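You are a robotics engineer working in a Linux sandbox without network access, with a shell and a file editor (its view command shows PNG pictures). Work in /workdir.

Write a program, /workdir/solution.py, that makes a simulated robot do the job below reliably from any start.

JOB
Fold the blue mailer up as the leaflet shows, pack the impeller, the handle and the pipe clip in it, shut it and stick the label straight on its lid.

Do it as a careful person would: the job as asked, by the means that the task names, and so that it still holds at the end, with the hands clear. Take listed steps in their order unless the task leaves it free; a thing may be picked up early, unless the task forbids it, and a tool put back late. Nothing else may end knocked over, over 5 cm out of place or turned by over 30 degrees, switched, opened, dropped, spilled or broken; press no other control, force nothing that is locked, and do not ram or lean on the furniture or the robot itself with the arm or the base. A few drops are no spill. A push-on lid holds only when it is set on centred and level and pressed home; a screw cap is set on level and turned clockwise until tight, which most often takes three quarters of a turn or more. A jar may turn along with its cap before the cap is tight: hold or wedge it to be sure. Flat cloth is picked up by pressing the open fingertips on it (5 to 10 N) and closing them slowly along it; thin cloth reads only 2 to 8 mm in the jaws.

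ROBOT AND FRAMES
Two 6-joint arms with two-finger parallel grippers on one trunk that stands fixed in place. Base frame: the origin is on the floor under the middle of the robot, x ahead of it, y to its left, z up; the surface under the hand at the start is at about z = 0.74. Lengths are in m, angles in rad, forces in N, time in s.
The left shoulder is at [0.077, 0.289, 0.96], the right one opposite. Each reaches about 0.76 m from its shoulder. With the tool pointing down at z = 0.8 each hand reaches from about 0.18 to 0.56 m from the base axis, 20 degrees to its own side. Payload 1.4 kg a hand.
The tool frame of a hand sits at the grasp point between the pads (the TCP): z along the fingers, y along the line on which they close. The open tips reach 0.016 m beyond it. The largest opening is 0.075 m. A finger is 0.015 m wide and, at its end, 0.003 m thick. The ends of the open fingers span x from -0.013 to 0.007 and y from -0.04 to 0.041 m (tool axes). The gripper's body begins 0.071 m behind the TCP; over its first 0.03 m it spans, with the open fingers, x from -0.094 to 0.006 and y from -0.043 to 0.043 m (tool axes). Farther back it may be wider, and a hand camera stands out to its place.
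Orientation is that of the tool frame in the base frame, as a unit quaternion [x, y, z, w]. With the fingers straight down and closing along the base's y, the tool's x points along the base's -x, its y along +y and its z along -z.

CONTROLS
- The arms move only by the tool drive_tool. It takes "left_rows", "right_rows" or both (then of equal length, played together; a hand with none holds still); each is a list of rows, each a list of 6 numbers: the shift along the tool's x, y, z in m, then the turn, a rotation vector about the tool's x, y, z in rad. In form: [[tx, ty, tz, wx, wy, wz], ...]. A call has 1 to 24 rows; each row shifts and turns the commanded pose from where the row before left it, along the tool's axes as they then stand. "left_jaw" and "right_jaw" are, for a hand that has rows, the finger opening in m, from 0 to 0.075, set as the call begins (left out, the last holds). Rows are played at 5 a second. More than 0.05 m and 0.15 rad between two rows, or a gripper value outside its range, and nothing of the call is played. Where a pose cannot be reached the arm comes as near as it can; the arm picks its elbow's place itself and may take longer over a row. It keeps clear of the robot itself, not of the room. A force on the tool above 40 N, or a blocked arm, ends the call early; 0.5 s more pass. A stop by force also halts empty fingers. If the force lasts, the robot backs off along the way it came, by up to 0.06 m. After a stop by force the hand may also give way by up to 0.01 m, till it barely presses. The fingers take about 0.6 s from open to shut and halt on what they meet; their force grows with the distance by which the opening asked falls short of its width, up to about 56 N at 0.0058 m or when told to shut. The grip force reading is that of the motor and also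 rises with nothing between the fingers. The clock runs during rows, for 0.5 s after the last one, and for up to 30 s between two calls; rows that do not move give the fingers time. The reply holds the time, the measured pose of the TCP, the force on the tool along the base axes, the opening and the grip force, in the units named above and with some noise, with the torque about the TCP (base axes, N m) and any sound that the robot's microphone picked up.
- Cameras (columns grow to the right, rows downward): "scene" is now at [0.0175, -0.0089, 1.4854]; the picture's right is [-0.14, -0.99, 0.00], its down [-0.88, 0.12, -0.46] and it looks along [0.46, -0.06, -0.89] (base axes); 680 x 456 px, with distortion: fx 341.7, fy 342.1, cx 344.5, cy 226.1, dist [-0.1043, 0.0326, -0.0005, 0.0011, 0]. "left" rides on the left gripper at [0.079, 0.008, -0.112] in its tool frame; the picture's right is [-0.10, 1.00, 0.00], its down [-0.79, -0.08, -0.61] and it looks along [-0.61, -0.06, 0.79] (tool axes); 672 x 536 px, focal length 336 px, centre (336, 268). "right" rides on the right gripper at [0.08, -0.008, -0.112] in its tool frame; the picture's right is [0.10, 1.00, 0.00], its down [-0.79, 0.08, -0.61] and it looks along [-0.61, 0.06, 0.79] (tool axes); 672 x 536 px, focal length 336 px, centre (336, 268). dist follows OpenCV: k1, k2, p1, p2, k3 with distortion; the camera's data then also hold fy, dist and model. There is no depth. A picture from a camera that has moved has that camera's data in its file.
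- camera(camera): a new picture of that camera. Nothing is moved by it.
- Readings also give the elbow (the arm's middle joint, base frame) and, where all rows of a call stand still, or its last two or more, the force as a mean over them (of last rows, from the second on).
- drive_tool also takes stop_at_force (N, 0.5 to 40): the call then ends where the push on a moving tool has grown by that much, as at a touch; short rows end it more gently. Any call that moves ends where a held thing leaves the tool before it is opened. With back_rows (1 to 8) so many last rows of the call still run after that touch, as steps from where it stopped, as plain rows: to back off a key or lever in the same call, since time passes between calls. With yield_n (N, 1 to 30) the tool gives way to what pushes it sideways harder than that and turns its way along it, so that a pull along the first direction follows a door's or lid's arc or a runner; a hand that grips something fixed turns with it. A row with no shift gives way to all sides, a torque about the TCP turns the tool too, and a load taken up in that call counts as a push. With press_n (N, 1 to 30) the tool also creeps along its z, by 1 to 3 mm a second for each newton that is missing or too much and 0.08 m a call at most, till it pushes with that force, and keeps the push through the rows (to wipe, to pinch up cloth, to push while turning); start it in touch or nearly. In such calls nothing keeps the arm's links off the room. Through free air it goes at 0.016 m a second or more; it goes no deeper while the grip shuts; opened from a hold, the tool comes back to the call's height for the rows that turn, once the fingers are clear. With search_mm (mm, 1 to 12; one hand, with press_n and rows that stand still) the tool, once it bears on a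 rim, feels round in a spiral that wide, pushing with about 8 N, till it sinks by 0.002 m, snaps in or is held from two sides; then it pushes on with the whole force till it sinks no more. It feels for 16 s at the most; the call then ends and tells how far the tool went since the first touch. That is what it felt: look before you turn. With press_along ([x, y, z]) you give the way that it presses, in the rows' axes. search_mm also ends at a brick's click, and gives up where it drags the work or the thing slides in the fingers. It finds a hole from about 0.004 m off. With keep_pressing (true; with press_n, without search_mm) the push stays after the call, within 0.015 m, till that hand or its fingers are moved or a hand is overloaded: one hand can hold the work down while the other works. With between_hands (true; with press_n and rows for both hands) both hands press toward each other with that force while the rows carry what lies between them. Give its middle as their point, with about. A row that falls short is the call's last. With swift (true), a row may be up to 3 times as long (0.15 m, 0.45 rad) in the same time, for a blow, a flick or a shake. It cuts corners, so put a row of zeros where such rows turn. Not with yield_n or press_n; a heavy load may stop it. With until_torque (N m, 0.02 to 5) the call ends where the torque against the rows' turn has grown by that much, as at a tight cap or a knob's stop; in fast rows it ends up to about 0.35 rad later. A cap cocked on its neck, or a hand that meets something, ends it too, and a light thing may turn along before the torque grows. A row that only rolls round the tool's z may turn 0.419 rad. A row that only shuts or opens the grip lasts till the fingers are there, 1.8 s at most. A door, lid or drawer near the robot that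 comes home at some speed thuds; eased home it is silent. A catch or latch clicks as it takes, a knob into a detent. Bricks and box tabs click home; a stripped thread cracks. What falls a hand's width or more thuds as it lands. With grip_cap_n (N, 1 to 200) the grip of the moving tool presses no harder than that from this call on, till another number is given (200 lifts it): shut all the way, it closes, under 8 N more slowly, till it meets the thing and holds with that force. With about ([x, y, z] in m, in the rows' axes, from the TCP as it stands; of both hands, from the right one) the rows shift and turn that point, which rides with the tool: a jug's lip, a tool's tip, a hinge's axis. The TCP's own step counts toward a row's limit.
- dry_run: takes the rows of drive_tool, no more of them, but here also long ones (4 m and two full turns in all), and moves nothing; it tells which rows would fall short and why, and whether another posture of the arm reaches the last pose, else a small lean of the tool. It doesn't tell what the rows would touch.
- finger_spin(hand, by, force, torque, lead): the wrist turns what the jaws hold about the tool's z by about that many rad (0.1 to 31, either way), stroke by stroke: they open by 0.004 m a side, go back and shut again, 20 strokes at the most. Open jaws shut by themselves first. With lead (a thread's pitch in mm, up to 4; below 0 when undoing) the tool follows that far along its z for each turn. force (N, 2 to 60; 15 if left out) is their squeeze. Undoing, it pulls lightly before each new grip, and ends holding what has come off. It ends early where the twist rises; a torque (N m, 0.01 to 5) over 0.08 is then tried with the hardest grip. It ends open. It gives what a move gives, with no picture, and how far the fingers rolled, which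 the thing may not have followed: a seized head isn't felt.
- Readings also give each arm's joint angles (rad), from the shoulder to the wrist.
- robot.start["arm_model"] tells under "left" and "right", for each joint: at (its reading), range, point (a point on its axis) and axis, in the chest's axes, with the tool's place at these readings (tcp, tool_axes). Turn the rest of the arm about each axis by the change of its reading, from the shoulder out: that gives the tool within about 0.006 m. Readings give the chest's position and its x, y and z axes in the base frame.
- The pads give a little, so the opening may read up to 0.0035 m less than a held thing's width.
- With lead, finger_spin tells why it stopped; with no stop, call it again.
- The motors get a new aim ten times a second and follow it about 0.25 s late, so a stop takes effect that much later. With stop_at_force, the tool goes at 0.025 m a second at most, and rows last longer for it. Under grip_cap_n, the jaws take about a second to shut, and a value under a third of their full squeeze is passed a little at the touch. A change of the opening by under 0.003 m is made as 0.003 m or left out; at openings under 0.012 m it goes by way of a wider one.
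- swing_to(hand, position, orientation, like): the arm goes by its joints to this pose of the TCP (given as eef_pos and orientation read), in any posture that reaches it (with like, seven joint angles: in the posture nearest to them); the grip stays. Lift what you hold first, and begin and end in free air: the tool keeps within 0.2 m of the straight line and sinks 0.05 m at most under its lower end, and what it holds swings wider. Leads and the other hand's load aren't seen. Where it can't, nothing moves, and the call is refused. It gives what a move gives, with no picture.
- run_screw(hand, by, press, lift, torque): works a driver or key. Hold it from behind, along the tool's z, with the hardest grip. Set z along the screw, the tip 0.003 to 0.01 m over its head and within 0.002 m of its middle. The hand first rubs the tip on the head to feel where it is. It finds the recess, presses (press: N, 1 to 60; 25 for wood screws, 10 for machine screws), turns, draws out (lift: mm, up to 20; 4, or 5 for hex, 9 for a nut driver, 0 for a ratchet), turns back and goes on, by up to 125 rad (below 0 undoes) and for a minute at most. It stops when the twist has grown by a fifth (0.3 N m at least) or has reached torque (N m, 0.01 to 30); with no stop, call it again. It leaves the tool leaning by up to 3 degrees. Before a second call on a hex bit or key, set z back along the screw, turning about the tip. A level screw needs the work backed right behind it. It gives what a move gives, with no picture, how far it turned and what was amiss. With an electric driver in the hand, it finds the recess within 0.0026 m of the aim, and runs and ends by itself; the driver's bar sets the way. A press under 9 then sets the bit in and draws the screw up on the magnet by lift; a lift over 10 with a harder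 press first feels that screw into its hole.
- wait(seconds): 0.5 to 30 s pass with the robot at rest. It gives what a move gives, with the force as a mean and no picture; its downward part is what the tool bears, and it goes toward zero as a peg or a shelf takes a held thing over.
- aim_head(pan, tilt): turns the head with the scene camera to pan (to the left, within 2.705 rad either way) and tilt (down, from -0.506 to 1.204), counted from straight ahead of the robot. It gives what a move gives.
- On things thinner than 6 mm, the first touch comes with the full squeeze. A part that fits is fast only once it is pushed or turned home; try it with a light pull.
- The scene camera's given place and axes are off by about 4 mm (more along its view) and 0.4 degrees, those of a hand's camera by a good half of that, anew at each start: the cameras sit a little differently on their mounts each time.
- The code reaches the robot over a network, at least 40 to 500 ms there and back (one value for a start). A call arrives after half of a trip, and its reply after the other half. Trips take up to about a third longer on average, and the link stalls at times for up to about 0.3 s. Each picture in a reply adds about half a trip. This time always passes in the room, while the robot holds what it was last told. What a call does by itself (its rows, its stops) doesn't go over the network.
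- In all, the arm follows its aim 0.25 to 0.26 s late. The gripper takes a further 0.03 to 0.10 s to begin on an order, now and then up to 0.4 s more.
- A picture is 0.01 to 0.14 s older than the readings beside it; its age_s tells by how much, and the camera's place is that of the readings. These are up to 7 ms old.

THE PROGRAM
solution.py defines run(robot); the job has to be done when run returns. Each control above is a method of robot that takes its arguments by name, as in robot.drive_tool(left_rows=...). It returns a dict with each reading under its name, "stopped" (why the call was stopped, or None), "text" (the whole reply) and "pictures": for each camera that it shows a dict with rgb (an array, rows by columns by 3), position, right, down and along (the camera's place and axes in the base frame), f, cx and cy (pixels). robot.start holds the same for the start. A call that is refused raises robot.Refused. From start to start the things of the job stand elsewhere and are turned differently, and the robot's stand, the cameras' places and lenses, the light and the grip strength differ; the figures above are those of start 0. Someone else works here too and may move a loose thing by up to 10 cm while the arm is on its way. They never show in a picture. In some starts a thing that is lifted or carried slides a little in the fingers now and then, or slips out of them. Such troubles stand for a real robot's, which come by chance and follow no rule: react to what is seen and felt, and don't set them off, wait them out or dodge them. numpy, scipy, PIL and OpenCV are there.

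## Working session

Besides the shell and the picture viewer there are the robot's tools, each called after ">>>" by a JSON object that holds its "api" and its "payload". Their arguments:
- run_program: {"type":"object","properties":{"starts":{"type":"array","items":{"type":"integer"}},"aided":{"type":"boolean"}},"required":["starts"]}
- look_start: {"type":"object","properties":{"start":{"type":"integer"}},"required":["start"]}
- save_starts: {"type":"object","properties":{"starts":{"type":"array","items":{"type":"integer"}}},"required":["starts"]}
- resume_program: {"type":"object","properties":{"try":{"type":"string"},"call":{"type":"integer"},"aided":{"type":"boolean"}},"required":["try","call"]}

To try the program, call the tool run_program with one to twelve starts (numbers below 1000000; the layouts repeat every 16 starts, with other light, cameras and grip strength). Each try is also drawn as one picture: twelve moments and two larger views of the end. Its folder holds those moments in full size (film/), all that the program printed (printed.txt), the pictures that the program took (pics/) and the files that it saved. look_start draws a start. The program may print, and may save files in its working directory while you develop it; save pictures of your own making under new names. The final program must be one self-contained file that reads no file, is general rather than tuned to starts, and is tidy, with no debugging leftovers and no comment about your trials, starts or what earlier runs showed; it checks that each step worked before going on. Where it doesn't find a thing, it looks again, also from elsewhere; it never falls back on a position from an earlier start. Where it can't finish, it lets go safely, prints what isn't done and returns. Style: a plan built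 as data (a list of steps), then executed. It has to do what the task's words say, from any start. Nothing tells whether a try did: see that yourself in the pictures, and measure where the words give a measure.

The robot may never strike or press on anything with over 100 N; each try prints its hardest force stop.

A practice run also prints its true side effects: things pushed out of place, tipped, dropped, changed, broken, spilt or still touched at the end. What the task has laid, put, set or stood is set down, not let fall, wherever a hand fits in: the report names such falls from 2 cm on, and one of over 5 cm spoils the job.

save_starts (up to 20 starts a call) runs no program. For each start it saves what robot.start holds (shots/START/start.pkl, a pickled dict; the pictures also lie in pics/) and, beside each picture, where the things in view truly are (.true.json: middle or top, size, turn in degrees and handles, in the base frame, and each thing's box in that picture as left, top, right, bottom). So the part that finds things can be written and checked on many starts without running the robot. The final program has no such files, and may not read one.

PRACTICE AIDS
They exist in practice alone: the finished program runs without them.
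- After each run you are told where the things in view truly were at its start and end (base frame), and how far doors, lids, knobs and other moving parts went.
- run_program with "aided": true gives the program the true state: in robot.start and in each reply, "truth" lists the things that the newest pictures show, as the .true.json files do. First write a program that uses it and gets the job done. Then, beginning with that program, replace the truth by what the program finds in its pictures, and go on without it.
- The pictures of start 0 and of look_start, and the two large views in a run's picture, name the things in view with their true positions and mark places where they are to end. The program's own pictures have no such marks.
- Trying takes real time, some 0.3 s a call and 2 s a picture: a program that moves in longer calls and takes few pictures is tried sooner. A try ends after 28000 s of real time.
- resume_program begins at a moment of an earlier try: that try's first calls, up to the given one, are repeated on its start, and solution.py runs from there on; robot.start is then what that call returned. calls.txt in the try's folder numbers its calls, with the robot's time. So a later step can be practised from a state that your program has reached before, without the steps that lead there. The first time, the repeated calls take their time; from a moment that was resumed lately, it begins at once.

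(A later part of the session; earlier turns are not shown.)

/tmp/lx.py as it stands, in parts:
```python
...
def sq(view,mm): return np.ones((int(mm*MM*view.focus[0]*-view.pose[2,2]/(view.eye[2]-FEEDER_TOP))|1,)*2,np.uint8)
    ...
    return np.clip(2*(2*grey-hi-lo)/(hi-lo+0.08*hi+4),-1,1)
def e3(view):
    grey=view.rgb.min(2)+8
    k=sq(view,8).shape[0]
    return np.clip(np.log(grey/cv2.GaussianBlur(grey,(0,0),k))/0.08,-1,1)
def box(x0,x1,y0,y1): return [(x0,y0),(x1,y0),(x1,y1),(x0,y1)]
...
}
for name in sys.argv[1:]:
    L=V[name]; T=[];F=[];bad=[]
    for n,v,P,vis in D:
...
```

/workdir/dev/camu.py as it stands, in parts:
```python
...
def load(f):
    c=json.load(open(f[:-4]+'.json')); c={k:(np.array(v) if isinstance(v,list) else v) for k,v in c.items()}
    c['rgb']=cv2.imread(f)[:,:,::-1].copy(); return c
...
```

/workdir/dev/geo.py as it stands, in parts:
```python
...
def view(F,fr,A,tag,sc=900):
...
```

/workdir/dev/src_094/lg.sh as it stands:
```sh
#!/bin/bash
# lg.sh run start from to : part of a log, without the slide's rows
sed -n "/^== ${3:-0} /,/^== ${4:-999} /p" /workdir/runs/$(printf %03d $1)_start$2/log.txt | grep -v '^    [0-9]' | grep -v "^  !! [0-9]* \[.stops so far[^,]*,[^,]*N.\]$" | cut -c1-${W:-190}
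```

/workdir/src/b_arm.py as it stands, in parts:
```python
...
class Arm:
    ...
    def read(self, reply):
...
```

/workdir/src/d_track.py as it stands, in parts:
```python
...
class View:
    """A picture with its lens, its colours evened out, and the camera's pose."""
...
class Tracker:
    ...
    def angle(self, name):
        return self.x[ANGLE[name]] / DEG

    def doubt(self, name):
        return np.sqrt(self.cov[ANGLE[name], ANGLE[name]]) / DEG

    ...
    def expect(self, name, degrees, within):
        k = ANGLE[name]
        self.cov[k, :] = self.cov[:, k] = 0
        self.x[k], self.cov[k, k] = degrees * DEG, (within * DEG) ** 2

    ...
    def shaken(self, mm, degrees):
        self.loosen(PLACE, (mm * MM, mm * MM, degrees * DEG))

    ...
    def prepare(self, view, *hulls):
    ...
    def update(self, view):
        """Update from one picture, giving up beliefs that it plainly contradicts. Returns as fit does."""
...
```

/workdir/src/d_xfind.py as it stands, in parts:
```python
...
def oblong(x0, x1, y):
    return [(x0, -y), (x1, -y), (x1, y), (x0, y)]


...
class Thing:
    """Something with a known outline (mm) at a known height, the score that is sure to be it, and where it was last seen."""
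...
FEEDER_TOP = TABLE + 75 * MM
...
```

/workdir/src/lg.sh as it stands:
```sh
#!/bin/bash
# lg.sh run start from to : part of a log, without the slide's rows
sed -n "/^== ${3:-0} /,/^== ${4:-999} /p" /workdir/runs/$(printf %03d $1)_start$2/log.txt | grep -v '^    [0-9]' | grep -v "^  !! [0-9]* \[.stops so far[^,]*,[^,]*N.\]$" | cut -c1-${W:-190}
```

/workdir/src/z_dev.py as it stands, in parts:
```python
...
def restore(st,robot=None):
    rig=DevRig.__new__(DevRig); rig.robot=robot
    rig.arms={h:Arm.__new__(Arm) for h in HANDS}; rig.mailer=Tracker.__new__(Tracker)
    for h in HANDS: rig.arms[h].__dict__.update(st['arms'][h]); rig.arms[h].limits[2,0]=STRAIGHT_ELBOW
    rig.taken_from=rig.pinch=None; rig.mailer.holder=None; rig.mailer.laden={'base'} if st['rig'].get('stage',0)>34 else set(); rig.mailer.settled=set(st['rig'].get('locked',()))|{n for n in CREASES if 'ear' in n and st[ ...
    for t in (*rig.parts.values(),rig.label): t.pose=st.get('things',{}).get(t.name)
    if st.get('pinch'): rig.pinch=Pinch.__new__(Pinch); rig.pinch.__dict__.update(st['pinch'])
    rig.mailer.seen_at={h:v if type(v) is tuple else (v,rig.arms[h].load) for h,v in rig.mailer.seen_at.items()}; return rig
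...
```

```bash
cd /workdir; W=150 src/lg.sh 99 112 39 52 | grep -v "^peel\|label 1.0" | head -120
```

```text
== 39 grip_wall left @586 t=1165
wall gripped #593 l:[-25.4  84.8  48. ] F[0 1 4] j9.0/35 box(423,66,0) e(-2,-6,-1) 
== 40 fold_tuck right @595 t=1178
level #603 r:[ 29.7 -46.4 180. ] F[-2 -2  3] j2.2/56 box(426,67,1,t1) e(-3,-7,-1) lid=-2 tuck=91
  measure tuck likely 52 -> 52.0+-0.9 true ? #610 box(426,68,1) e(-2,-7,-1) 
== 41 fold_wing right @610 t=1214
  arc 156 now 158 b1 shift[-3.   0.4 -1.6] #625 r:[ 36.1 -35.3 118.2] F[-4 -2  1] j0.0/42 box(425,67,1) e(-2,-7,-2) lid=-3 rw=155 tuck=53
  measure right wing likely 91 -> 93.1+-1.5 true 92.3 #630 lid=-1 rw=92
== 42 let_wall_go left @630 t=1261
== 43 grip_wall right @633 t=1270
wall gripped #640 r:[-23.4 -85.8  48.6] F[-2  0  2] j9.0/36 box(419,69,3) e(1,-9,-1) 
== 44 fold_wing left @642 t=1284
  arc 156 now 156 b-0 shift[-0.5  0.  -0.7] #657 l:[ 34.6  36.4 115.9] F[-5  2  1] j0.0/43 box(419,69,3) e(-3,-6,-1) lw=156
  measure left wing likely 90 -> 93.5+-1.4 true 93.4 #662 lw=93
== 45 park left @662 t=1330
== 46 carry_box right 0.395 0.02 30 @663 t=1336
carried #666 r:[-26.7 -86.9  46.7] F[1 1 9] j9.0/35 box(399,25,30) e(-2,-3,-0) 
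== 47 let_wall_go right @666 t=1340
== 48 pin_box right @669 t=1348
near #679 r:[  1.  -85.5  69. ] F[ 4 -3 -3] j17.9/1 box(395,25,29) e(-1,-5,-0) 
pinned #681 r:[  1.2 -89.3  61.1] F[-1 -2 13] j18.8/5 box(395,25,29) e(-3,-3,-0) 
== 49 shut_lid left @681 t=1365
lead 4 64 [ 0.3 -1.6  0. ] #689 l:[ 46.5   3.1 183. ] F[ 5 -5  3] j72.0/0 back=90 lid=4 tuck=65
lead 9 76 [ 1.1 -2.6 -0.2] #691 l:[ 32.4   2.5 170.7] F[ 5 -4  2] j72.0/0 lid=9 tuck=75
lead 13 88 [ 1.9 -3.4 -1.2] #693 l:[ 23.    2.2 157.7] F[ 5 -4  3] j72.0/1 lid=13 tuck=87
lead 18 100 [ 3.2 -4.  -2.3] #695 l:[ 17.1   2.3 143.4] F[ 4 -4  4] j72.0/1 lid=18 tuck=98
close 104 [ 4.2 -4.1 -2.3] #697 l:[ 12.5   1.1 141.2] F[ 3 -3  3] j59.1/1 tuck=105
close 114 [ 4.9 -3.6 -3. ] #699 l:[ 14.6  -0.3 139.3] F[ 4 -3  3] j52.6/1 box(394,25,29) e(-2,-3,-0) tuck=115
close 125 [ 4.3 -3.5 -3.7] #701 l:[ 20.   -0.6 136.1] F[ 1 -2  3] j45.9/3 box(394,25,30) e(-2,-3,-1) lid=13 tuck=127
roof 27 125 seen 21 133+-0.6 [ 1.8 -4.1 -4.8] #703 l:[ 15.9  -1.3 130.2] F[ 3 -3  4] j43.7/2 box(393,25,30) e(-2,-4,-1) lid=18 tuck=132
roof 36 125 seen 29 134+-0.8 [-1.3 -4.6 -6.3] #705 l:[  8.8  -2.2 122.8] F[ 2 -2  5] j43.7/2 lid=26
roof 44 125 seen 38 134+-1.7 [-4.2 -4.6 -8.2] #707 l:[  1.8  -3.  115. ] F[ 2 -3  4] j44.0/2 lid=35
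roof 51 125 seen 46 127+-2.2 [ -6.6  -4.2 -10.2] #709 l:[ -3.4  -3.  107.5] F[ 2 -3  3] j44.0/3 lid=42
roof 58 125 seen 61 129+-2.7 [-6.3 -2.6 -9. ] #711 l:[-13.   -2.7  92.3] F[1 1 5] j44.0/3 lid=58
roof 64 125 seen 67 129+-2.4 [-6.1 -0.9 -7.8] #713 l:[-15.3  -2.7  84.9] F[0 0 5] j44.0/3 lid=65 tuck=131
down [-7.2 -0.3 -7.9] #715 l:[-16.2  -2.2  87.9] F[1 0 1] j45.1/2 tuck=127
down [-8.7 -0.1 -6.1] #717 l:[-24.8  -1.7  82.1] F[1 3 3] j60.2/1 lid=74 tuck=102
down [-8.7 -0.9 -4.2] #719 l:[-35.8   1.8  75.6] F[1 0 5] j74.5/1 lid=82 tuck=97
down [-8.6 -1.7 -3.9] #721 l:[-37.1   1.7  71.4] F[1 0 6] j74.5/1 lid=87 tuck=93
down [-8.4 -2.4 -5.2] #723 l:[-37.4   1.7  67. ] F[1 0 7] j74.5/1 lid=91 tuck=88
down [-8.5 -2.9 -6.5] #725 l:[-37.3   1.1  67.1] F[1 3 7] j74.2/0 
  measure lid likely 89 -> None true 91.2 #731 box(393,25,30) e(-0,-2,-0) 
shut 51 89 #731 
EXC 49 @731 the lid doesn't stay shut ['shut_lid']
Trouble in shutting the lid: the lid doesn't stay shut.
stock front90/? back89/? lid53/? tuck89/? lo89/89.6 lt89/90.5 li89/88.9 lfe89/? lbe90/? lw93/93.1 ro90/? rt90/? ri90/? rfe89/? rbe89/? rw93/? #745 
== 48 pin_box right @745 t=1472
near #755 r:[  3.9 -84.7  71.4] F[ 1  1 -2] j18.2/0 box(392,27,29) e(0,-5,1) 
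pinned #757 r:[  7.1 -91.9  62.4] F[-3  0 11] j19.0/4 box(392,27,29) e(-1,-2,1) 
== 49 shut_lid left @757 t=1489
== 50 unpin_box right @757 t=1489
== 51 take_label @761 t=1499
back #764 
pinch 9.0 corner 1 rise 30 30 z [10.  0.  0.] x [ 0. 10. -0.] #765 
  label 0.95 [-2.8  1.   1.2] [-0.2  0.6 -0.2] #770 
  label 0.15 [-0.1  9.  -3.8] [0.3 0.2 0.4] #784 
== 52 lay_label @784 t=1532
```

```bash
cd /workdir; W=150 src/lg.sh 99 114 40 51 | head -110
```

```text
== 40 fold_tuck right @637 t=1246
  look641 right 42/64 jump 6 agree 0.81
level #647 r:[ 23.4 -45.2 175.8] F[-1  0  4] j2.3/57 box(418,66,-1,t1) e(6,-0,0) lid=4 tuck=86
  measure tuck likely 52 -> 49.4+-0.8 true ? #654 box(417,66,-1) e(8,1,-0) 
== 41 fold_wing right @654 t=1284
  arc 153 now 155 b1 shift[-2.2 -0.6 -1.5] #668 r:[ 28.  -36.5 116. ] F[-5 -3  2] j0.0/43 box(415,64,-3) e(9,2,1) lid=-2 rw=151 tuck=50
  measure right wing likely 89 -> 86.4+-1.7 true 89.9 #673 box(415,64,-3) e(8,1,1) lid=-0 rw=90
  arc 162 now 162 b1 shift[ 2.8 -0.2 -4.6] #687 r:[ 36.6 -33.7 117. ] F[-5 -2  2] j0.0/43 box(415,64,-3) e(9,2,1) lid=-3 rw=160
  measure right wing likely 94 -> 91.6+-1.9 true 95.8 #692 rw=96
== 42 let_wall_go left @692 t=1371
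== 43 grip_wall right @695 t=1379
wall gripped #702 r:[-24.  -86.4  48.9] F[-2 -1  3] j9.2/18 box(409,65,-1) e(14,0,1) lid=0
== 44 fold_wing left @704 t=1393
  arc 154 now 155 b1 shift[ 2.  -1.2  0.8] #718 l:[ 30.5  36.5 116.1] F[-3  2  2] j0.0/44 box(410,64,-1) e(8,4,1) lt=91 lw=151 lid=-2
  measure left wing likely 89 -> 88.5+-1.4 true 89.4 #723 lw=89
  arc 159 now 158 b1 shift[2.6 0.1 0.4] #736 l:[ 33.6  35.  116.6] F[-4  1  2] j0.0/44 box(411,64,-1) e(9,3,1) lw=158
  measure left wing likely 91 -> 93.9+-1.5 true 95.1 #741 lw=95
== 45 park left @741 t=1478
== 46 carry_box right 0.395 0.02 30 @742 t=1484
carried #745 r:[-22.4 -87.3  48.6] F[-4  1 13] j9.2/18 box(381,16,29) e(8,1,1) lid=-0
== 47 let_wall_go right @745 t=1489
== 48 pin_box right @748 t=1496
near #757 r:[  1.8 -85.1  70.6] F[ 3 -2 -2] j18.2/0 box(372,17,25) e(9,-2,2) 
pinned #759 r:[  4.2 -92.2  62.8] F[-4 -1 12] j19.0/4 box(372,17,25) e(8,2,1) 
== 49 shut_lid left @759 t=1512
lead 3 62 [ 2.  -2.   0.9] #767 l:[ 40.5   5.2 181.9] F[ 4 -4  2] j71.9/0 box(372,17,25) e(9,1,1) lid=6 tuck=62
lead 8 75 [ 4.8 -3.2  1. ] #769 l:[ 25.1   4.7 169.6] F[ 4 -4  3] j71.9/0 lid=11 tuck=71
lead 13 87 [ 6.8 -4.8  0.1] #771 l:[ 17.8   4.5 156.6] F[ 4 -3  3] j72.0/0 box(372,17,26) e(9,1,-0) back=91 lid=14 tuck=84
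lead 18 100 [ 8.4 -5.4  0.2] #773 l:[ 12.8   2.6 139.4] F[0 1 5] j72.0/1 lid=17 tuck=100
close 104 [ 8.6 -5.8  0.7] #775 l:[ 10.9   0.7 138.9] F[ 4 -3  2] j59.2/1 lid=16 tuck=109
close 114 [ 8.4 -5.2  0.4] #777 l:[ 13.1  -1.1 137.6] F[ 3 -3  2] j52.6/0 rw=92 tuck=117
close 125 [ 7.1 -5.   0.1] #779 l:[ 18.1  -1.5 134.5] F[ 2 -2  2] j43.9/2 box(370,16,27) e(11,2,-1) lid=11 tuck=131
roof 27 125 seen 20 132+-0.7 [ 4.8 -5.2 -1.1] #781 l:[ 11.9  -1.3 129.4] F[ 3 -4  3] j43.9/2 lid=17
roof 36 125 seen 28 132+-1.4 [ 1.9 -5.3 -3.4] #783 l:[  4.6  -1.5 122.9] F[ 3 -3  2] j43.9/2 lid=25 tuck=133
roof 44 125 seen 38 127+-1.8 [-0.4 -4.9 -5.5] #785 l:[ -3.   -1.6 114.2] F[ 1 -2  4] j44.1/2 lid=34
roof 51 125 seen 43 129+-2.9 [-2.1 -4.  -7.6] #787 l:[ -8.7  -2.8 105.9] F[ 1 -2  3] j44.1/2 lid=42
roof 58 125 seen 63 130+-3.0 [-1.1 -2.1 -4.7] #789 l:[-17.6  -1.8  87.5] F[-1  1  6] j44.1/3 lid=62 tuck=131
roof 64 125 seen 69 130+-2.5 [-0.2 -0.3 -2.4] #791 l:[-19.1  -1.5  80.9] F[-1  0  5] j44.1/3 lid=68
down [-1.8  0.6 -3.5] #793 l:[-18.1  -2.2  88.5] F[1 1 1] j45.0/2 lid=65 tuck=129
down [-3.9  0.8 -1.4] #795 l:[-26.5  -1.1  80.3] F[-1  3  3] j60.2/1 lid=75 tuck=102
down [-5.3  0.2  0.1] #797 l:[-36.    1.1  74.9] F[ 1 -2  4] j74.4/1 box(370,16,26) e(9,1,1) lid=81 tuck=98
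down [-6.8 -0.3  0.1] #799 l:[-36.9   0.9  70.6] F[ 2 -1  6] j74.4/0 lid=86 tuck=94
down [-8.2 -0.8 -1.1] #801 l:[-37.2   1.   65.5] F[2 0 7] j74.4/1 lid=91 tuck=88
down [-9.5 -1.3 -2.2] #803 l:[-37.3   1.   65.2] F[2 1 8] j74.4/1 
  measure lid likely 89 -> None true 91.2 #809 box(370,16,27) e(9,3,0) 
shut 83 87 #809 
EXC 49 @809 the lid doesn't stay shut ['shut_lid']
Trouble in shutting the lid: the lid doesn't stay shut.
stock front89/? back90/? lid84/? tuck86/? lo89/89.6 lt89/91.1 li89/88.2 lfe89/? lbe89/? lw95/94.8 ro90/? rt89/? ri90/? rfe89/? rbe89/? rw95/? #823 box
== 48 pin_box right @823 t=1617
near #833 r:[ -1.3 -84.6  68.5] F[-2  0  2] j17.9/0 box(368,21,26) e(11,-3,1) 
pinned #835 r:[  2.  -90.   61.9] F[-3 -2 13] j18.9/6 box(368,21,26) e(9,0,1) 
== 49 shut_lid left @835 t=1633
== 50 unpin_box right @835 t=1633
== 51 take_label @839 t=1642
```

```bash
cd /workdir; W=170 src/lg.sh 99 112 52 999 ; cd src; ls ../runs/099_start112/look7[23]* ../runs/099_start114/look80*; ./sh.py 99:112 3 0.9 730 731 $(ls ../runs/099_start112/look8* | tail -4 | sed 's/.*look//;s/.pkl/p/')
```

```text
== 52 lay_label @784 t=1532
  miss 0.98 [5.4 3.7 1.7] 0.7 [ 0.5 28.8  0.9] L[ 13. -16.  93.] yaw-1 t28 z[0.811, 0.856] f[0.551, -0.474, 0.777] #789 
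  miss 1.00 [-0.5  0.2  2. ] -0.6 [ 1.2 29.1 -0.3] L[  7. -19.  94.] yaw-2 t29 z[0.811, 0.857] f[0.551, -0.474, 0.777] #792 
  miss 0.84 [-0.4 -0.7  1.4] -0.6 [ 0.3 13.  -0.6] L[  4. -20.  85.] yaw-1 t14 z[0.811, 0.84] f[0.551, -0.474, 0.777] #795 
hold #801 l:[23.9  9.  70.7] F[ 1  0 17] j0.0/44 
out L[ -0. -19.  74.] yaw0 t8 z[0.809, 0.818] f[0.551, -0.474, 0.777] #804 r:[-67.   19.9 122.3] F[ 3  0 -3] j12.0/0 l:[23.9  8.9 70.6] F[ 1  1 17] j0.0/43 
== 53 press_label @811 t=1585
  miss 1.00 [-3.1 -0.3  2. ] -0.9 [-0.1 -1.5 -0.9] L[ -0. -19.  69.] yaw0 t2 z[0.807, 0.811] f[0.551, -0.474, 0.777] #813 box(392,27,29) e(-0,-4,1) 
dab #819 l:[29.3  3.8 71.5] F[-3 -1 13] j37.8/0 
dab #823 l:[ 30.3 -13.5  71.7] F[-1 -1 15] j38.1/0 
dab #827 l:[ 28.4 -35.1  71.9] F[ 0  1 13] j38.1/0 
dab #831 l:[-0.8  5.3 70.9] F[-2  1 13] j38.1/0 
dab #835 l:[ -1.2 -15.   70.8] F[-1 -1 14] j38.1/0 
dab #839 l:[ -3.6 -34.   70.9] F[ 0 -1 14] j38.1/1 
dab #842 l:[-32.2   5.8  69.8] F[ 0  2 13] j38.1/0 
dab #846 l:[-31.4 -13.4  69.9] F[-1  1 13] j38.1/0 
dab #850 l:[-29.9 -34.3  70.3] F[-1 -2 14] j37.8/0 
  miss 1.00 [-1.3 -4.   0.9] -0.6 [ 0.1  3.7 -0.6] L[ -0. -19.  75.] yaw0 t4 z[0.812, 0.818] f[0.551, -0.474, 0.777] #853 box(392,27,29) e(-1,-1,1) lid=85 tuck=94
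The mailer is folded, packed, shut and labelled.
END 53 855
../runs/099_start112/look721.pkl
../runs/099_start112/look723.pkl
../runs/099_start112/look725.pkl
../runs/099_start112/look730.pkl
../runs/099_start112/look731.pkl
../runs/099_start112/look737.pkl
../runs/099_start112/look739.pkl
../runs/099_start114/look801.pkl
../runs/099_start114/look803.pkl
../runs/099_start114/look808.pkl
../runs/099_start114/look809.pkl
```

View /tmp/m.png

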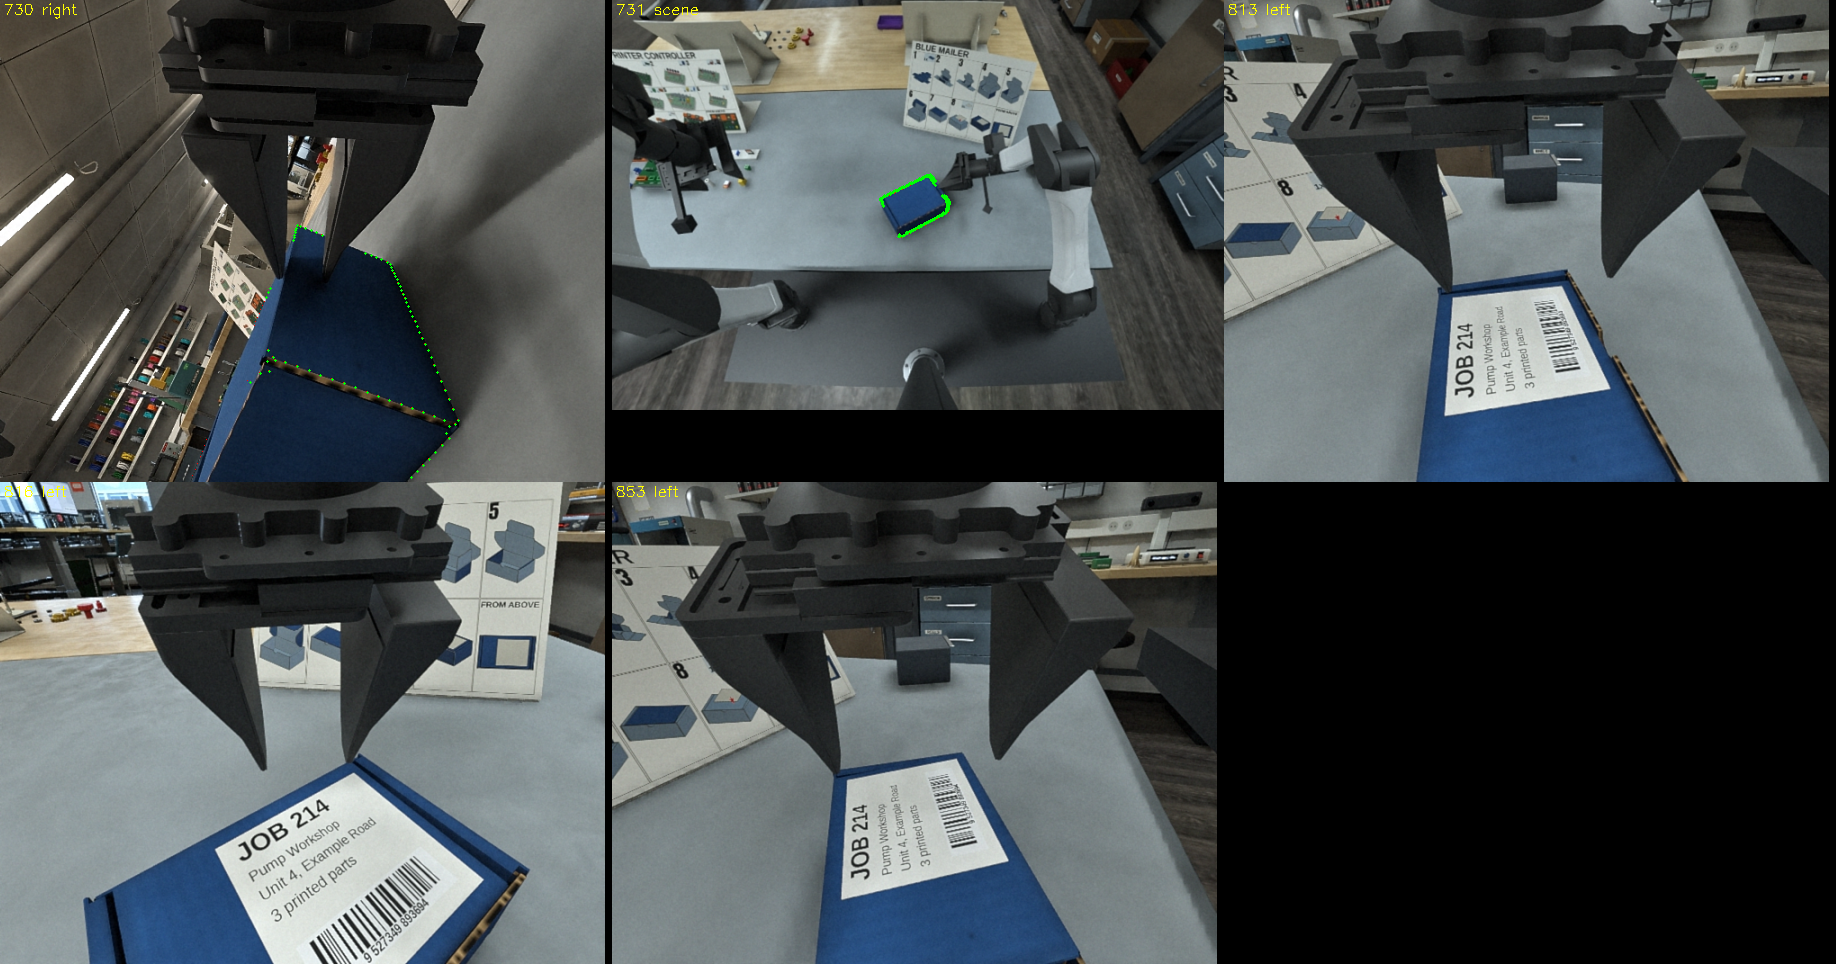

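```bash
cd /workdir/runs; for d in 09[4-9]_*; do sed -n '/^== [0-9]* take_label/,$p' $d/log.txt | grep -o "lid=[0-9]*.*\|miss 1.00 .*" | tail -2 | cut -c1-130 | sed "s/^/$d /"; done; grep -i "lid\|tuck" 099_start112/printed.txt | cut -c1-400 | tail; grep -n "heard" 099_start112/log.txt | tail -5; tail -5 099_start112/calls.txt | cut -c1-300
```

```text
094_start11 miss 1.00 [-4.3  1.8  3.8] 0.6 [-0.6 -1.7  0.6] L[ -1. -20.  69.] yaw1 t2 z[0.807, 0.811] f[0.264, -0.319, 0.777] #739 
094_start11 miss 1.00 [-4.   3.   5.4] 0.9 [-0.6  0.8  0.9] L[ -1. -20.  72.] yaw1 t1 z[0.811, 0.813] f[0.264, -0.319, 0.777] #779 lid=88 tuck
094_start13 miss 1.00 [-2.  -4.   0.1] -0.3 [-0.4 -2.2 -0.3] L[ -2. -23.  69.] yaw-1 t2 z[0.807, 0.811] f[0.573, -0.4, 0.777] #771 
094_start3 miss 1.00 [-4.  -2.2 -1. ] 0.1 [-0.4 -1.8  0.1] L[ -2. -20.  69.] yaw0 t2 z[0.807, 0.811] f[0.618, -0.506, 0.777] #752 box(405,6,2
094_start3 miss 1.00 [-4.1 -2.8 -1.1] 0.2 [-0.3 -1.9  0.2] L[ -2. -20.  69.] yaw0 t2 z[0.807, 0.811] f[0.618, -0.506, 0.777] #792 
094_start4 miss 1.00 [-2.2 -1.5  2.1] -0.5 [-0.8 -1.9 -0.5] L[ -2. -21.  69.] yaw0 t2 z[0.807, 0.811] f[0.381, -0.391, 0.777] #1023 box(404,1
094_start4 miss 1.00 [-2.1 -1.5  2.2] -0.4 [-0.7 -1.9 -0.4] L[ -2. -21.  69.] yaw0 t2 z[0.807, 0.811] f[0.381, -0.391, 0.777] #1063 
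094_start7 miss 1.00 [-3.8 -0.1  4.1] -1.0 [-0.6 -0.8 -1. ] L[ -2. -19.  70.] yaw-1 t2 z[0.808, 0.811] f[0.51, -0.344, 0.777] #865 box(380,15
094_start7 miss 1.00 [-3.7 -0.3  4. ] -1.0 [-0.7 -0.7 -0.9] L[ -2. -19.  70.] yaw-1 t1 z[0.808, 0.811] f[0.51, -0.344, 0.777] #904 
097_start101 miss 1.00 [-2.8 -1.4  2.4] -0.8 [-0.5 -1.8 -0.8] L[ -0. -19.  69.] yaw0 t2 z[0.807, 0.811] f[0.494, -0.352, 0.777] #750 
097_start101 miss 1.00 [-2.8 -1.7  2.2] -0.7 [-0.5 -1.8 -0.7] L[ -1. -20.  69.] yaw0 t2 z[0.807, 0.811] f[0.494, -0.352, 0.777] #790 
097_start105 lid=91 tuck=88
097_start105 miss 1.00 [-2.2  4.9  5.8] 0.3 [-0.5 -1.3  0.3] L[  0. -19.  69.] yaw1 t2 z[0.807, 0.811] f[0.435, -0.249, 0.777] #868 box(405,21,
097_start109 lid=92 tuck=88
097_start109 miss 1.00 [-2.2  2.1  4.3] 1.1 [-0.9 -1.8  1.1] L[  0. -20.  69.] yaw1 t2 z[0.807, 0.811] f[0.573, -0.4, 0.777] #814 box(417,8,26)
097_start111 miss 1.00 [-4.8 -3.7  2.4] -0.9 [-0.6 -1.7 -0.9] L[ -1. -22.  69.] yaw0 t2 z[0.807, 0.811] f[0.426, -0.289, 0.777] #968 box(403,12
097_start111 miss 1.00 [-3.5 -0.5  4.7] -0.9 [-0.6 -1.6 -0.9] L[ -1. -22.  69.] yaw0 t2 z[0.807, 0.811] f[0.426, -0.289, 0.777] #1005 box(403,1
097_start97 lid=79 tuck=99
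097_start97 lid=75 tuck=101
097_start98 miss 1.00 [-2.9  1.3  3.6] -0.6 [-0.7 -1.8 -0.6] L[  1. -18.  69.] yaw0 t2 z[0.807, 0.811] f[0.31, -0.376, 0.777] #776 box(400,24,
097_start98 miss 1.00 [-1.7  4.1  5.6] -0.6 [-0.7 -1.7 -0.6] L[  1. -18.  69.] yaw0 t2 z[0.807, 0.811] f[0.31, -0.376, 0.777] #816 
098_start104 miss 1.00 [-2.4 -0.   2. ] -0.8 [-0.1 -1.6 -0.8] L[  0. -20.  69.] yaw-1 t2 z[0.807, 0.811] f[0.363, -0.502, 0.777] #816 box(398,2
098_start104 miss 1.00 [-2.4  0.5  2.2] -0.6 [-0.2 -1.5 -0.6] L[  0. -20.  69.] yaw-1 t2 z[0.807, 0.811] f[0.363, -0.502, 0.777] #857 box(398,2
099_start112 miss 1.00 [-3.1 -0.3  2. ] -0.9 [-0.1 -1.5 -0.9] L[ -0. -19.  69.] yaw0 t2 z[0.807, 0.811] f[0.551, -0.474, 0.777] #813 box(392,27
099_start112 miss 1.00 [-1.3 -4.   0.9] -0.6 [ 0.1  3.7 -0.6] L[ -0. -19.  75.] yaw0 t4 z[0.812, 0.818] f[0.551, -0.474, 0.777] #853 box(392,27
099_start114 miss 1.00 [-2.6 -2.4  3.3] -1.1 [-0.4 -1.6 -1.1] L[ -0. -21.  69.] yaw0 t2 z[0.807, 0.811] f[0.31, -0.376, 0.777] #893 
099_start114 miss 1.00 [-2.5 -1.6  3.9] -1.0 [-0.5 -1.2 -1. ] L[  1. -21.  70.] yaw0 t2 z[0.808, 0.811] f[0.31, -0.376, 0.777] #932 box(368,21,
099_start118 miss 1.00 [-2.9 -2.2  3. ] -1.0 [-0.4 -1.6 -1. ] L[ -1. -22.  69.] yaw0 t2 z[0.807, 0.811] f[0.413, -0.437, 0.777] #802 box(373,23
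099_start118 miss 1.00 [-3.  -2.5  3.1] -1.1 [-0.4 -1.3 -1.1] L[ -1. -22.  69.] yaw-1 t2 z[0.807, 0.811] f[0.413, -0.437, 0.777] #842 
099_start119 miss 1.00 [-5.7 -1.3  1.2] -0.3 [-0.4 -1.4 -0.3] L[ -4. -18.  69.] yaw0 t2 z[0.807, 0.811] f[0.51, -0.344, 0.777] #840 
099_start119 miss 1.00 [-5.7  0.4  1. ] -0.5 [-0.3 -1.3 -0.5] L[ -4. -18.  69.] yaw0 t2 z[0.807, 0.811] f[0.51, -0.344, 0.777] #881 
099_start120 miss 1.00 [-1.9 -6.2  1.6] -1.8 [-1.1  0.7 -1.8] L[ -2. -56.  71.] yaw-7 t3 z[0.81, 0.813] f[0.363, -0.502, 0.777] #795 
099_start120 miss 1.00 [ -3.  -11.7   5.2] -6.5 [-2.4  0.  -6.5] L[ -2. -57.  71.] yaw-7 t4 z[0.808, 0.814] f[0.363, -0.502, 0.777] #835 box(36
099_start121 miss 1.00 [-1.7 -4.2  2.9] -0.9 [-0.3 -1.5 -0.9] L[  0. -23.  69.] yaw0 t2 z[0.807, 0.811] f[0.435, -0.249, 0.777] #806 
099_start121 miss 1.00 [-1.6 -3.9  3.3] -0.9 [-0.3 -0.7 -0.8] L[  1. -24.  70.] yaw0 t1 z[0.809, 0.811] f[0.435, -0.249, 0.777] #847 
099_start122 miss 1.00 [3.5 0.4 1.8] -0.1 [-0.9 -1.7 -0.1] L[  8. -18.  69.] yaw1 t2 z[0.807, 0.811] f[0.513, -0.436, 0.777] #840 box(399,15,20
099_start122 miss 1.00 [4.6 4.1 4.2] 0.5 [-0.8 -1.7  0.5] L[  9. -17.  69.] yaw1 t2 z[0.807, 0.811] f[0.513, -0.436, 0.777] #880 
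EXC 49 @731 the lid doesn't stay shut ['shut_lid']
131:  !! 410 ['heard: click, click']
160:  !! 497 ['heard: click, click']
851 1658.2 s drive_tool
852 1661.5 s drive_tool
853 1661.7 s camera
854 1663.6 s drive_tool
855 1667.4 s drive_tool
```

```bash
cd /workdir/runs; for d in 097_* 099_*; do echo -n "$d: "; sed -n '/^== 41 /,/^== 42 /p' $d/log.txt | grep -E "^  arc|measure" | head -8 | sed -E 's/.*now ([0-9]+) .*rw=([0-9]+).*/[\1,\2]/; s/.*arc [0-9]+ now ([0-9]+) .*/[\1]/; s/.*-> ([0-9.None]+).* true ([0-9.?]+).*/\2/' | tr '\n' ' '; echo -n " L: ";  sed -n '/^== 44 /,/^== 45 /p' $d/log.txt | grep -E "^  arc|measure" | head -8 | sed -E 's/.*now ([0-9]+) .*lw=([0-9]+).*/[\1,\2]/; s/.*arc [0-9]+ now ([0-9]+) .*/[\1]/; s/.*-> ([0-9.None]+).* true ([0-9.?]+).*/\2/' | tr '\n' ' '; echo; done; W=200 ../src/lg.sh 99 115 40 42 | head -30
```

```text
097_start101: [157,159] 76.6 [167,164] 98.3  L: [155,152] 90.5 
097_start102: [158,144] 78.9 [167,160] 96.0  L: [155,146] 86.9 
097_start104: [157,158] 94.1  L: [156,155] 92.6 
097_start105: [156,154] 91.9  L: [155,153] 91.6 
097_start106: [155,153] 74.2 [167,161] 96.6  L: [156,155] 92.6 
097_start108: [155,155] 74.4 [167,163] 79.1 [167,162] 79.1 [168,162] 97.7  L: [155,152] 90.6 
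097_start109: [158,160] 95.1  L: [156,154] 92.3 
097_start110: [156,149] 88.7  L: [155,153] 91.3 
097_start111: [156,157] 75.7 [167,163] 97.6  L: [156,160] 96.1 
097_start96: [156,155] 79.0 [168,162] 96.9  L: [156,154] 91.9 
097_start97: [155,155] 92.7  L: [156,154] 91.7 
097_start98: [156,156] 75.1 [167,159] 77.3 [167,161] 96.8  L: [155,156] 92.9 
099_start112: [158,155] 92.3  L: [156,156] 93.4 
099_start113:  L: 
099_start114: [155,151] 89.9 [162,160] 95.8  L: [155,151] 89.4 [158,158] 95.1 
099_start115: [155,153] 73.5 [167,163] 79.2 [168,163] 79.2 [167,163] 79.2  L: 
099_start116: [155,154] 74.6 [167,162] 78.5 [168,164] 79.5 [167,163] 79.5  L: 
099_start117:  L: 
099_start118: [156,158] 94.3  L: [155,156] 93.2 
099_start119: [155,157] 79.6 [168,162] 97.4  L: [156,155] 92.2 
099_start120: [155,152] 72.8 [168,162] 91.4  L: [156,158] 94.6 
099_start121: [157,156] 92.9  L: [156,155] 92.4 
099_start122: [157,152] 73.4 [168,162] 78.6 [167,162] 78.8 [167,162] 97.5  L: [157,156] 93.2 
099_start123: [156,157] 75.9 [169,163] 79.3 [167,163] 79.4 [169,163] 79.4  L: 
== 40 fold_tuck right @571 t=1150
  look574 right 46/79 jump 4 agree 0.84
level #579 r:[ 29.9 -46.8 184.2] F[-2  0  4] j2.2/56 box(436,65,2,t1) e(-8,-4,-1) tuck=88
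  measure tuck likely 52 -> 49.7+-0.9 true ? #586 box(435,66,1) e(-8,-3,-1) 
== 41 fold_wing right @586 t=1187
  arc 153 now 155 b1 shift[-1.4  0.5 -2.1] #600 r:[ 30.4 -36.5 118.3] F[-5 -3  2] j0.0/42 box(434,66,1) e(-8,-4,-1) lid=-3 rw=153 tuck=50
  measure right wing likely 90 -> 72.7+-0.8 true 73.5 #605 box(434,66,1) e(-9,-5,-1) lid=-0 rw=74
  arc 168 now 167 b-0 shift[-2.1  1.7 -3.5] #618 r:[ 41.5 -32.8 117. ] F[-5 -3  2] j0.0/42 box(435,66,1) e(-8,-3,-1) lid=-5 rw=163
  measure right wing likely 97 -> 77.8+-1.0 true 79.2 #623 lid=-0 rw=79
  arc 168 now 168 b0 shift[-2.   1.5 -1.4] #636 r:[ 41.8 -32.3 115.4] F[-5 -3  2] j0.0/42 box(435,67,1) e(-6,-3,-0) lid=-5 rw=163
  measure right wing likely 97 -> 77.5+-1.2 true 79.2 #641 lid=-0 rw=79
  arc 167 now 167 b-0 shift[-3.   0.8 -3.9] #653 r:[ 40.7 -32.8 116.8] F[-6 -3  1] j0.0/43 lid=-5 rw=163
  measure right wing likely 97 -> 76.9+-1.5 true 79.2 #658 box(436,67,2) e(-6,-3,-1) lid=0 rw=79
EXC 41 @658 the right wing springs back to 77 degrees ['fold_wing']
Trouble in folding the tuck flap and the right wing: the right wing springs back to 77 degrees.
stock front89/? back90/? lid-0/-0.5 tuck48/49.8 lo89/89.6 lt90/92.1 li89/87.3 lfe90/89.5 lbe89/89.5 lw6/6.0 ro90/? rt90/? ri90/? rfe89/? rbe89/? rw80/? #676 box(432,68,3) e(-6,-2,-1) 
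== 38 fetch @676 t=1413
== 39 grip_wall left @676 t=1413
wall gripped #683 l:[-25.1  85.3  48. ] F[-1 -1  2] j9.2/18 li=88
== 40 fold_tuck right @685 t=1427
== 41 fold_wing right @685 t=1427
  arc 156 now 159 b-0 shift[-2.8  0.2 -2.8] #696 r:[ 34.8 -35.9 119.1] F[-5 -3  1] j0.0/38 lid=-2 rw=159
  measure right wing likely 92 -> 77.8+-1.1 true 79.2 #701 rw=79
  arc 168 now 167 b0 shift[-1.4  0.4 -2.1] #714 r:[ 41.2 -32.4 115.7] F[-5 -3  2] j0.0/38 lid=-5 rw=163
  measure right wing likely 97 -> 78.1+-1.0 true 79.2 #719 lid=-1 rw=79
  arc 168 now 167 b-0 shift[-2.3  1.5 -2.4] #731 r:[ 41.9 -32.9 116.4] F[-5 -2  2] j0.0/38 lid=-5 rw=163
  measure right wing likely 97 -> 78.0+-1.2 true 79.2 #736 lid=-0 rw=79
  arc 168 now 168 b0 shift[-2.  -0.4 -3.8] #748 r:[ 41.8 -32.3 117.4] F[-5 -2  1] j0.0/38 lid=-5 rw=163
  measure right wing likely 98 -> 77.9+-1.2 true 79.2 #753 box(434,68,3) e(-8,-1,0) lid=-0 rw=79
EXC 41 @753 the right wing springs back to 78 degrees ['fold_wing']
```

```bash
cd /workdir; grep -n -B8 -A12 "missed the impeller" runs/099_start113/log.txt | cut -c1-200 | head -60; ls runs/099_start113/pics | grep png | wc -l; grep -h "gripped \[" runs/09[79]_*/log.txt | grep " j[45]" | awk '{print}' | cut -c1-110 | grep -v "j4[0-5]" | head -50
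```

```text
1-== 0 look_round @0 t=0
2-found 0.97 [0.88, 0.99, 0.94] #9 box(305,-21,-22) e(6,1,-0) 
3-== 1 clear_away impeller @9 t=7
4-  seen 0.95 [-16.    0.5] 0 T[258. 278. 748.] y-168 t0 e[-12.   -0.5] #12 
5-  gripped [ 2.2 -0.2 -0.9] j15.4/21 T[249. 275. 767.] y-108 t84  #18 
6:EXC 1 @18 the fingers have missed the impeller ['clear_away', 'shelve', 'pick_up']
7:Trouble in putting the impeller aside: the fingers have missed the impeller.
8-stock front-1/? back0/? lid0/? tuck-1/? lo-0/? lt1/0.0 li1/0.0 lfe-1/? lbe-1/? lw0/? ro-1/-0.0 rt1/0.0 ri1/0.0 rfe0/? rbe0/0.0 rw0/0.0 #24 box(305,-21,-22) e(7,1,-0) 
9-== 1 clear_away impeller @24 t=47
10-EXC 1 @28 the impeller isn't where it was ['clear_away', 'shelve', 'pick_up']
11-Trouble in putting the impeller aside: the impeller isn't where it was.
12-stock front-1/? back-0/? lid1/? tuck-1/? lo-0/? lt1/? li1/0.0 lfe-1/? lbe-1/? lw0/? ro-1/-0.0 rt1/0.0 ri1/0.0 rfe0/? rbe1/0.0 rw0/0.0 #34 
13-== 1 clear_away impeller @34 t=68
14-EXC 1 @38 the impeller isn't where it was ['clear_away', 'shelve', 'pick_up']
15-Trouble in putting the impeller aside: the impeller isn't where it was.
16-stock front-1/? back-0/? lid1/? tuck-1/? lo-1/? lt1/? li1/0.0 lfe-2/? lbe-0/? lw-0/? ro-1/-0.0 rt1/0.0 ri1/0.0 rfe0/? rbe1/0.0 rw1/0.0 #44 
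17-== 1 clear_away impeller @44 t=88
18-EXC 1 @47 the impeller isn't where it was ['clear_away', 'shelve', 'pick_up']
19-Trouble in putting the impeller aside: the impeller isn't where it was.
20
  gripped [ 3.5 -2.5  3.7] j51.8/20 T[509.  73. 748.] y24 t0  #18 
  gripped [0.6 1.5 2.4] j51.5/21 T[442. 408. 748.] y-59 t0  #481 
  gripped [-1.2 -0.1  0.9] j51.5/18 T[480.  75. 748.] y-128 t0  #18 
  gripped [1.5 1.8 1.3] j51.5/19 T[440. 412. 748.] y-148 t0  #520 
  gripped [-5.4  3.5  0.6] j51.6/17 T[288. 112. 748.] y57 t0  #18 
  gripped [4.4 2.3 1.7] j51.6/18 T[442. 417. 748.] y-82 t1  #527 
  gripped [-2.   0.   1.9] j51.6/20 T[332. 408. 748.] y144 t0  #456 
  gripped [ 7.9 -3.5  0.8] j51.4/18 T[295. 178. 748.] y35 t0  #17 
  gripped [-1.   1.8  2.4] j51.4/18 T[438. 400. 748.] y-107 t0  #622 
  gripped [-1.  -2.9  0.4] j51.6/20 T[476. 269. 748.] y90 t0  #18 
  gripped [-0.1 -0.6  2.1] j51.6/17 T[440. 406. 748.] y10 t0  #506 
  gripped [ 4.3 -5.7  2.1] j51.4/17 T[331. 289. 748.] y4 t0  #18 
  gripped [-0.4 -0.9  1.9] j51.5/18 T[440. 413. 748.] y-107 t0  #509 
  gripped [-2.9  0.8 -2. ] j49.4/19 T[457. 257. 748.] y72 t0  #18 
  gripped [1.7 2.6 0.2] j51.6/19 T[444. 404. 748.] y-8 t0  #595 
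  gripped [-0.7  6.8  1.1] j51.5/17 T[428. 328. 748.] y45 t0  #18 
  gripped [-0.9  1.4  1.9] j51.5/17 T[439. 410. 748.] y-34 t0  #695 
  gripped [-1.   3.9  1. ] j51.4/20 T[401. 263. 748.] y-120 t0  #18 
  gripped [0.1 1.7 2.1] j51.4/20 T[440. 416. 748.] y161 t0  #503 
  gripped [-2.6  0.6 -0.2] j51.8/19 T[250. 278. 748.] y-169 t0  #19 
  gripped [-1.9  2.6  1.7] j51.6/18 T[439. 415. 748.] y-161 t0  #472 
  gripped [3.8 2.1 7.3] j53.2/19 T[542. 461. 748.] y83 t0  #554 
  gripped [-1.3  3.4 -0.2] j51.6/21 T[-244.   14.    8.] y159 t0  #18 
  gripped [-1.6 -0.5  1.3] j51.4/18 T[341. 406. 748.] y79 t0  #493 
  gripped [-0.2  3.8  1.2] j51.5/19 T[401. 259. 748.] y-120 t0  #18 
  gripped [-0.2  1.6  1.6] j51.5/22 T[445. 412. 748.] y162 t0  #523 
  gripped [-1.8  3.3 -0.3] j51.3/19 T[-248.   17.    8.] y159 t0  #18 
  gripped [-0.1  2.5  0.9] j51.3/21 T[372. 501. 748.] y80 t0  #561 
  gripped [ 4.8 -5.4  3.3] j51.8/21 T[332. 123. 748.] y137 t0  #18 
  gripped [-0.4  0.4  2.3] j51.5/21 T[441. 414. 748.] y28 t0  #500 
  gripped [1.1 1.  1. ] j51.7/20 T[372. 147. 748.] y-23 t0  #18 
  gripped [-0.6 -0.2  0.9] j51.3/20 T[443. 405. 748.] y-101 t0  #536 
  gripped [-2.4 -1.1  0.6] j51.4/18 T[483.  77. 748.] y-128 t0  #18 
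  gripped [0.  1.5 2.9] j51.4/17 T[440. 414. 748.] y-147 t0  #478 
  gripped [-3.9 -5.6  2.9] j51.5/20 T[-341.   87.    8.] y-172 t0  #18 
  gripped [-0.1  2.4  0.6] j51.5/21 T[438. 409. 748.] y140 t0  #526 
  gripped [-4.7  3.5  0.6] j51.3/18 T[288. 112. 748.] y56 t0  #17 
  gripped [1.6 6.3 1.9] j51.7/18 T[440. 418. 748.] y-82 t0  #506 
  gripped [-3.2  1.2  0.8] j51.5/18 T[330. 411. 748.] y144 t0  #515 
  gripped [ 6.7 -3.9  0.8] j51.4/18 T[296. 177. 748.] y34 t0  #18 
  gripped [0.9 2.6 1.5] j51.4/18 T[442. 394. 748.] y-107 t0  #508 
  gripped [-1.8 -6.3  1.1] j51.7/19 T[340. 350. 748.] y-130 t0  #20 
  gripped [1.4 3.1 1.7] j51.5/20 T[338. 410. 748.] y155 t0  #501 
```

```bash
cd /workdir; python3 - <<'E'
s=open('/tmp/lx.py').read()
s=s.replace("def e3(view)","""def e4(view):
    k=sq(view,30)
    grey=cv2.GaussianBlur(view.rgb.min(2),(0,0),len(k)/16)
    hi=cv2.dilate(grey,k); lo=cv2.erode(grey,k)
    return np.clip(2*(2*grey-hi-lo)/(hi-lo+0.08*hi+4),-1,1)
def e5(view):
    k=sq(view,26)
    grey=cv2.GaussianBlur(view.rgb.min(2),(0,0),len(k)/16)
    hi=cv2.dilate(grey,k); lo=cv2.erode(grey,k)
    return np.clip(2.5*(2*grey-hi-lo)/(hi-lo+0.04*hi+3),-1,1)
def e3(view)""")
s=s.replace("}\nfor name","""'g1':S.Thing('l',e4,FEEDER_TOP,[(oblong(23,104,60),-1),(oblong(0,91,50),1),(box(6,87,-38,44),0),(oblong(28,40,45),1),(box(8,40,-48,-36),1),(box(60,88,-48,-22),1),(box(11,25,-30,34),-0.8),(box(76,85,-12,43),-0.6)],yaws=range(-48,49,6),margin=0),
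'g2':S.Thing('l',e5,FEEDER_TOP,[(oblong(23,102,60),-1),(oblong(0,91,50),1),(box(42,86,-22,43),0),(box(11,25,-30,34),-1)],yaws=range(-48,49,6),margin=0),
}\nfor name""")
open('/tmp/lx.py','w').write(s)
E
time (python3 /tmp/lx.py g1 & python3 /tmp/lx.py g2; wait)
```

```text
g2 true n70 [(0.71, '/26 right', 4), (0.72, '/1 right', 4), (0.76, '/21 right', 4), (0.78, '/9 right', 4), (0.79, '/4 right', 4), (0.8, '/25 right', 4), (0.81, '/24 right', 4), (0.81, '/31 right', 4), (0.81, '/47 right', 4), (0.81, '/5 right', 5), (0.81, '094/8/look004 scene', 5), (0.82, '/37 right', 4)]
 false [(0.66, 'shots/39 scene', 0, 258, 43), (0.61, 'shots/7 scene', 0, 200, 34), (0.61, 'shots/17 scene', 0, 318, 63), (0.59, 'shots/30 scene', 0, 194, 4), (0.59, 'shots/28 scene', 0, 230, 30)]
  missed []
g1 true n70 [(0.63, '/1 right', 4), (0.64, '/21 right', 4), (0.66, '/26 right', 4), (0.67, '099/117/look012 right', 5), (0.7, '/29 scene', 5), (0.71, '/5 right', 5), (0.71, '/9 right', 4), (0.71, '094/8/look004 scene', 5), (0.72, '/16 right', 4), (0.73, '099/117/look004 scene', 5), (0.74, '/25 right', 4), (0.74, '/45 scene', 5)]
 false [(0.67, 'runs/099_start117/look010.pkl right', 3, 240, 25), (0.66, 'shots/39 scene', 0, 254, 60), (0.62, 'shots/9 scene', 0, 363, 20), (0.61, 'shots/25 scene', 2, 27, 2), (0.61, 'shots/22 scene', 1, 29, 0)]
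  missed []
real	2m10.050s
user	3m29.053s
sys	0m23.161s
```

```bash
cd /workdir; cat > /tmp/t6.py <<'E'
import sys,pickle,cv2,glob,re,numpy as np
sys.path.insert(0,'/workdir'); import solution as S
for d in sorted(glob.glob('runs/09[789]_*')):
    log=open(d+'/log.txt').read()
    ns=[int(n) for n in re.findall(r'^shut \S+ \S+ #(\d+)',log,re.M)]+[int(n) for n in re.findall(r'^EXC \d+ @(\d+) the (?:lid|tuck)',log,re.M)]
    for n in sorted(set(ns)):
        o=[]
        for k in range(n-2,n+12):
            try: c,pic,st,fresh=pickle.load(open(f'{d}/look{k:03d}.pkl','rb'))
            except Exception: continue
            r=S.restore(st); m=r.mailer; v=S.View(c,pic); m.prepare(v)
            m.expect('lid',89,4); m.expect('tuck',90,5); m.shaken(2,1); m.update(v)
            o.append(f"{k}{c[0]} {m.angle('lid'):.0f}+-{m.doubt('lid'):.0f}/{fresh.get('lid','?')}")
            if len(o)>2: break
        sys.stdout.write(f'{d[5:]} {n}: '+' | '.join(o)+'\n')
E
python3 /tmp/t6.py
```

```text
097_start101 700: 700s 89+-4/? | 703s 89+-4/? | 704s 89+-4/?
097_start102 729: 729s 89+-4/? | 732s 89+-4/? | 734l 89+-4/55.3
097_start102 780: 778l 12+-1/55.4 | 780s 89+-4/? | 783s 89+-4/?
097_start104 721: 719l 10+-1/13.7 | 721s 89+-4/? | 724s 88+-4/?
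097_start105 648: 646l 10+-1/11.7 | 648s 89+-4/? | 651s 88+-4/?
097_start105 749: 749s 89+-4/? | 752s 89+-4/? | 754r 89+-4/91.3
097_start106 846: 844l 14+-1/17.5 | 846s 89+-4/23.0 | 849s 23+-0/23.0
097_start108 756: 754l 68+-2/54.4 | 756s 89+-4/? | 759s 89+-4/?
097_start108 806: 804l 49+-2/54.4 | 806s 89+-4/? | 809s 89+-4/?
097_start108 857: 857s 89+-4/? | 860s 89+-4/? | 862l 89+-4/54.4
097_start109 709: 709s 89+-4/? | 712s 89+-4/? | 714l 89+-4/91.3
097_start110 796: 794l 11+-1/16.3 | 796s 88+-4/? | 799s 88+-4/?
097_start111 915: 915s 89+-4/? | 918s 89+-4/? | 919s 89+-4/?
097_start96 716: 716s 89+-4/? | 719s 89+-4/? | 720s 89+-4/?
097_start97 701: 699l 14+-1/14.4 | 701s 90+-4/19.3 | 704s 21+-0/19.3
097_start97 829: 827l 89+-4/76.1 | 829s 89+-4/? | 832s 89+-4/?
097_start98 725: 725s 89+-4/? | 728s 89+-4/? | 729s 89+-4/?
098_start104 735: 735r 89+-1/91.2 | 742s 89+-4/? | 743s 89+-4/?
099_start112 731: 730r 90+-2/91.2 | 731s 89+-4/91.2 | 737s 89+-4/?
099_start114 809: 808r 89+-4/91.2 | 809s 89+-4/91.2 | 815s 89+-4/?
099_start118 707: 707r 89+-4/91.2 | 714s 89+-4/? | 715s 89+-4/?
099_start119 753: 753r 89+-4/91.3 | 760s 89+-4/? | 762l 90+-0/91.3
099_start120 733: 733r 90+-1/91.2 | 740s 89+-4/? | 741s 89+-4/?
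099_start121 744: 744r 89+-4/91.2 | 751s 89+-4/? | 752s 89+-4/?
099_start122 780: 780r 89+-4/91.3 | 787s 89+-4/? | 788s 89+-4/?
```

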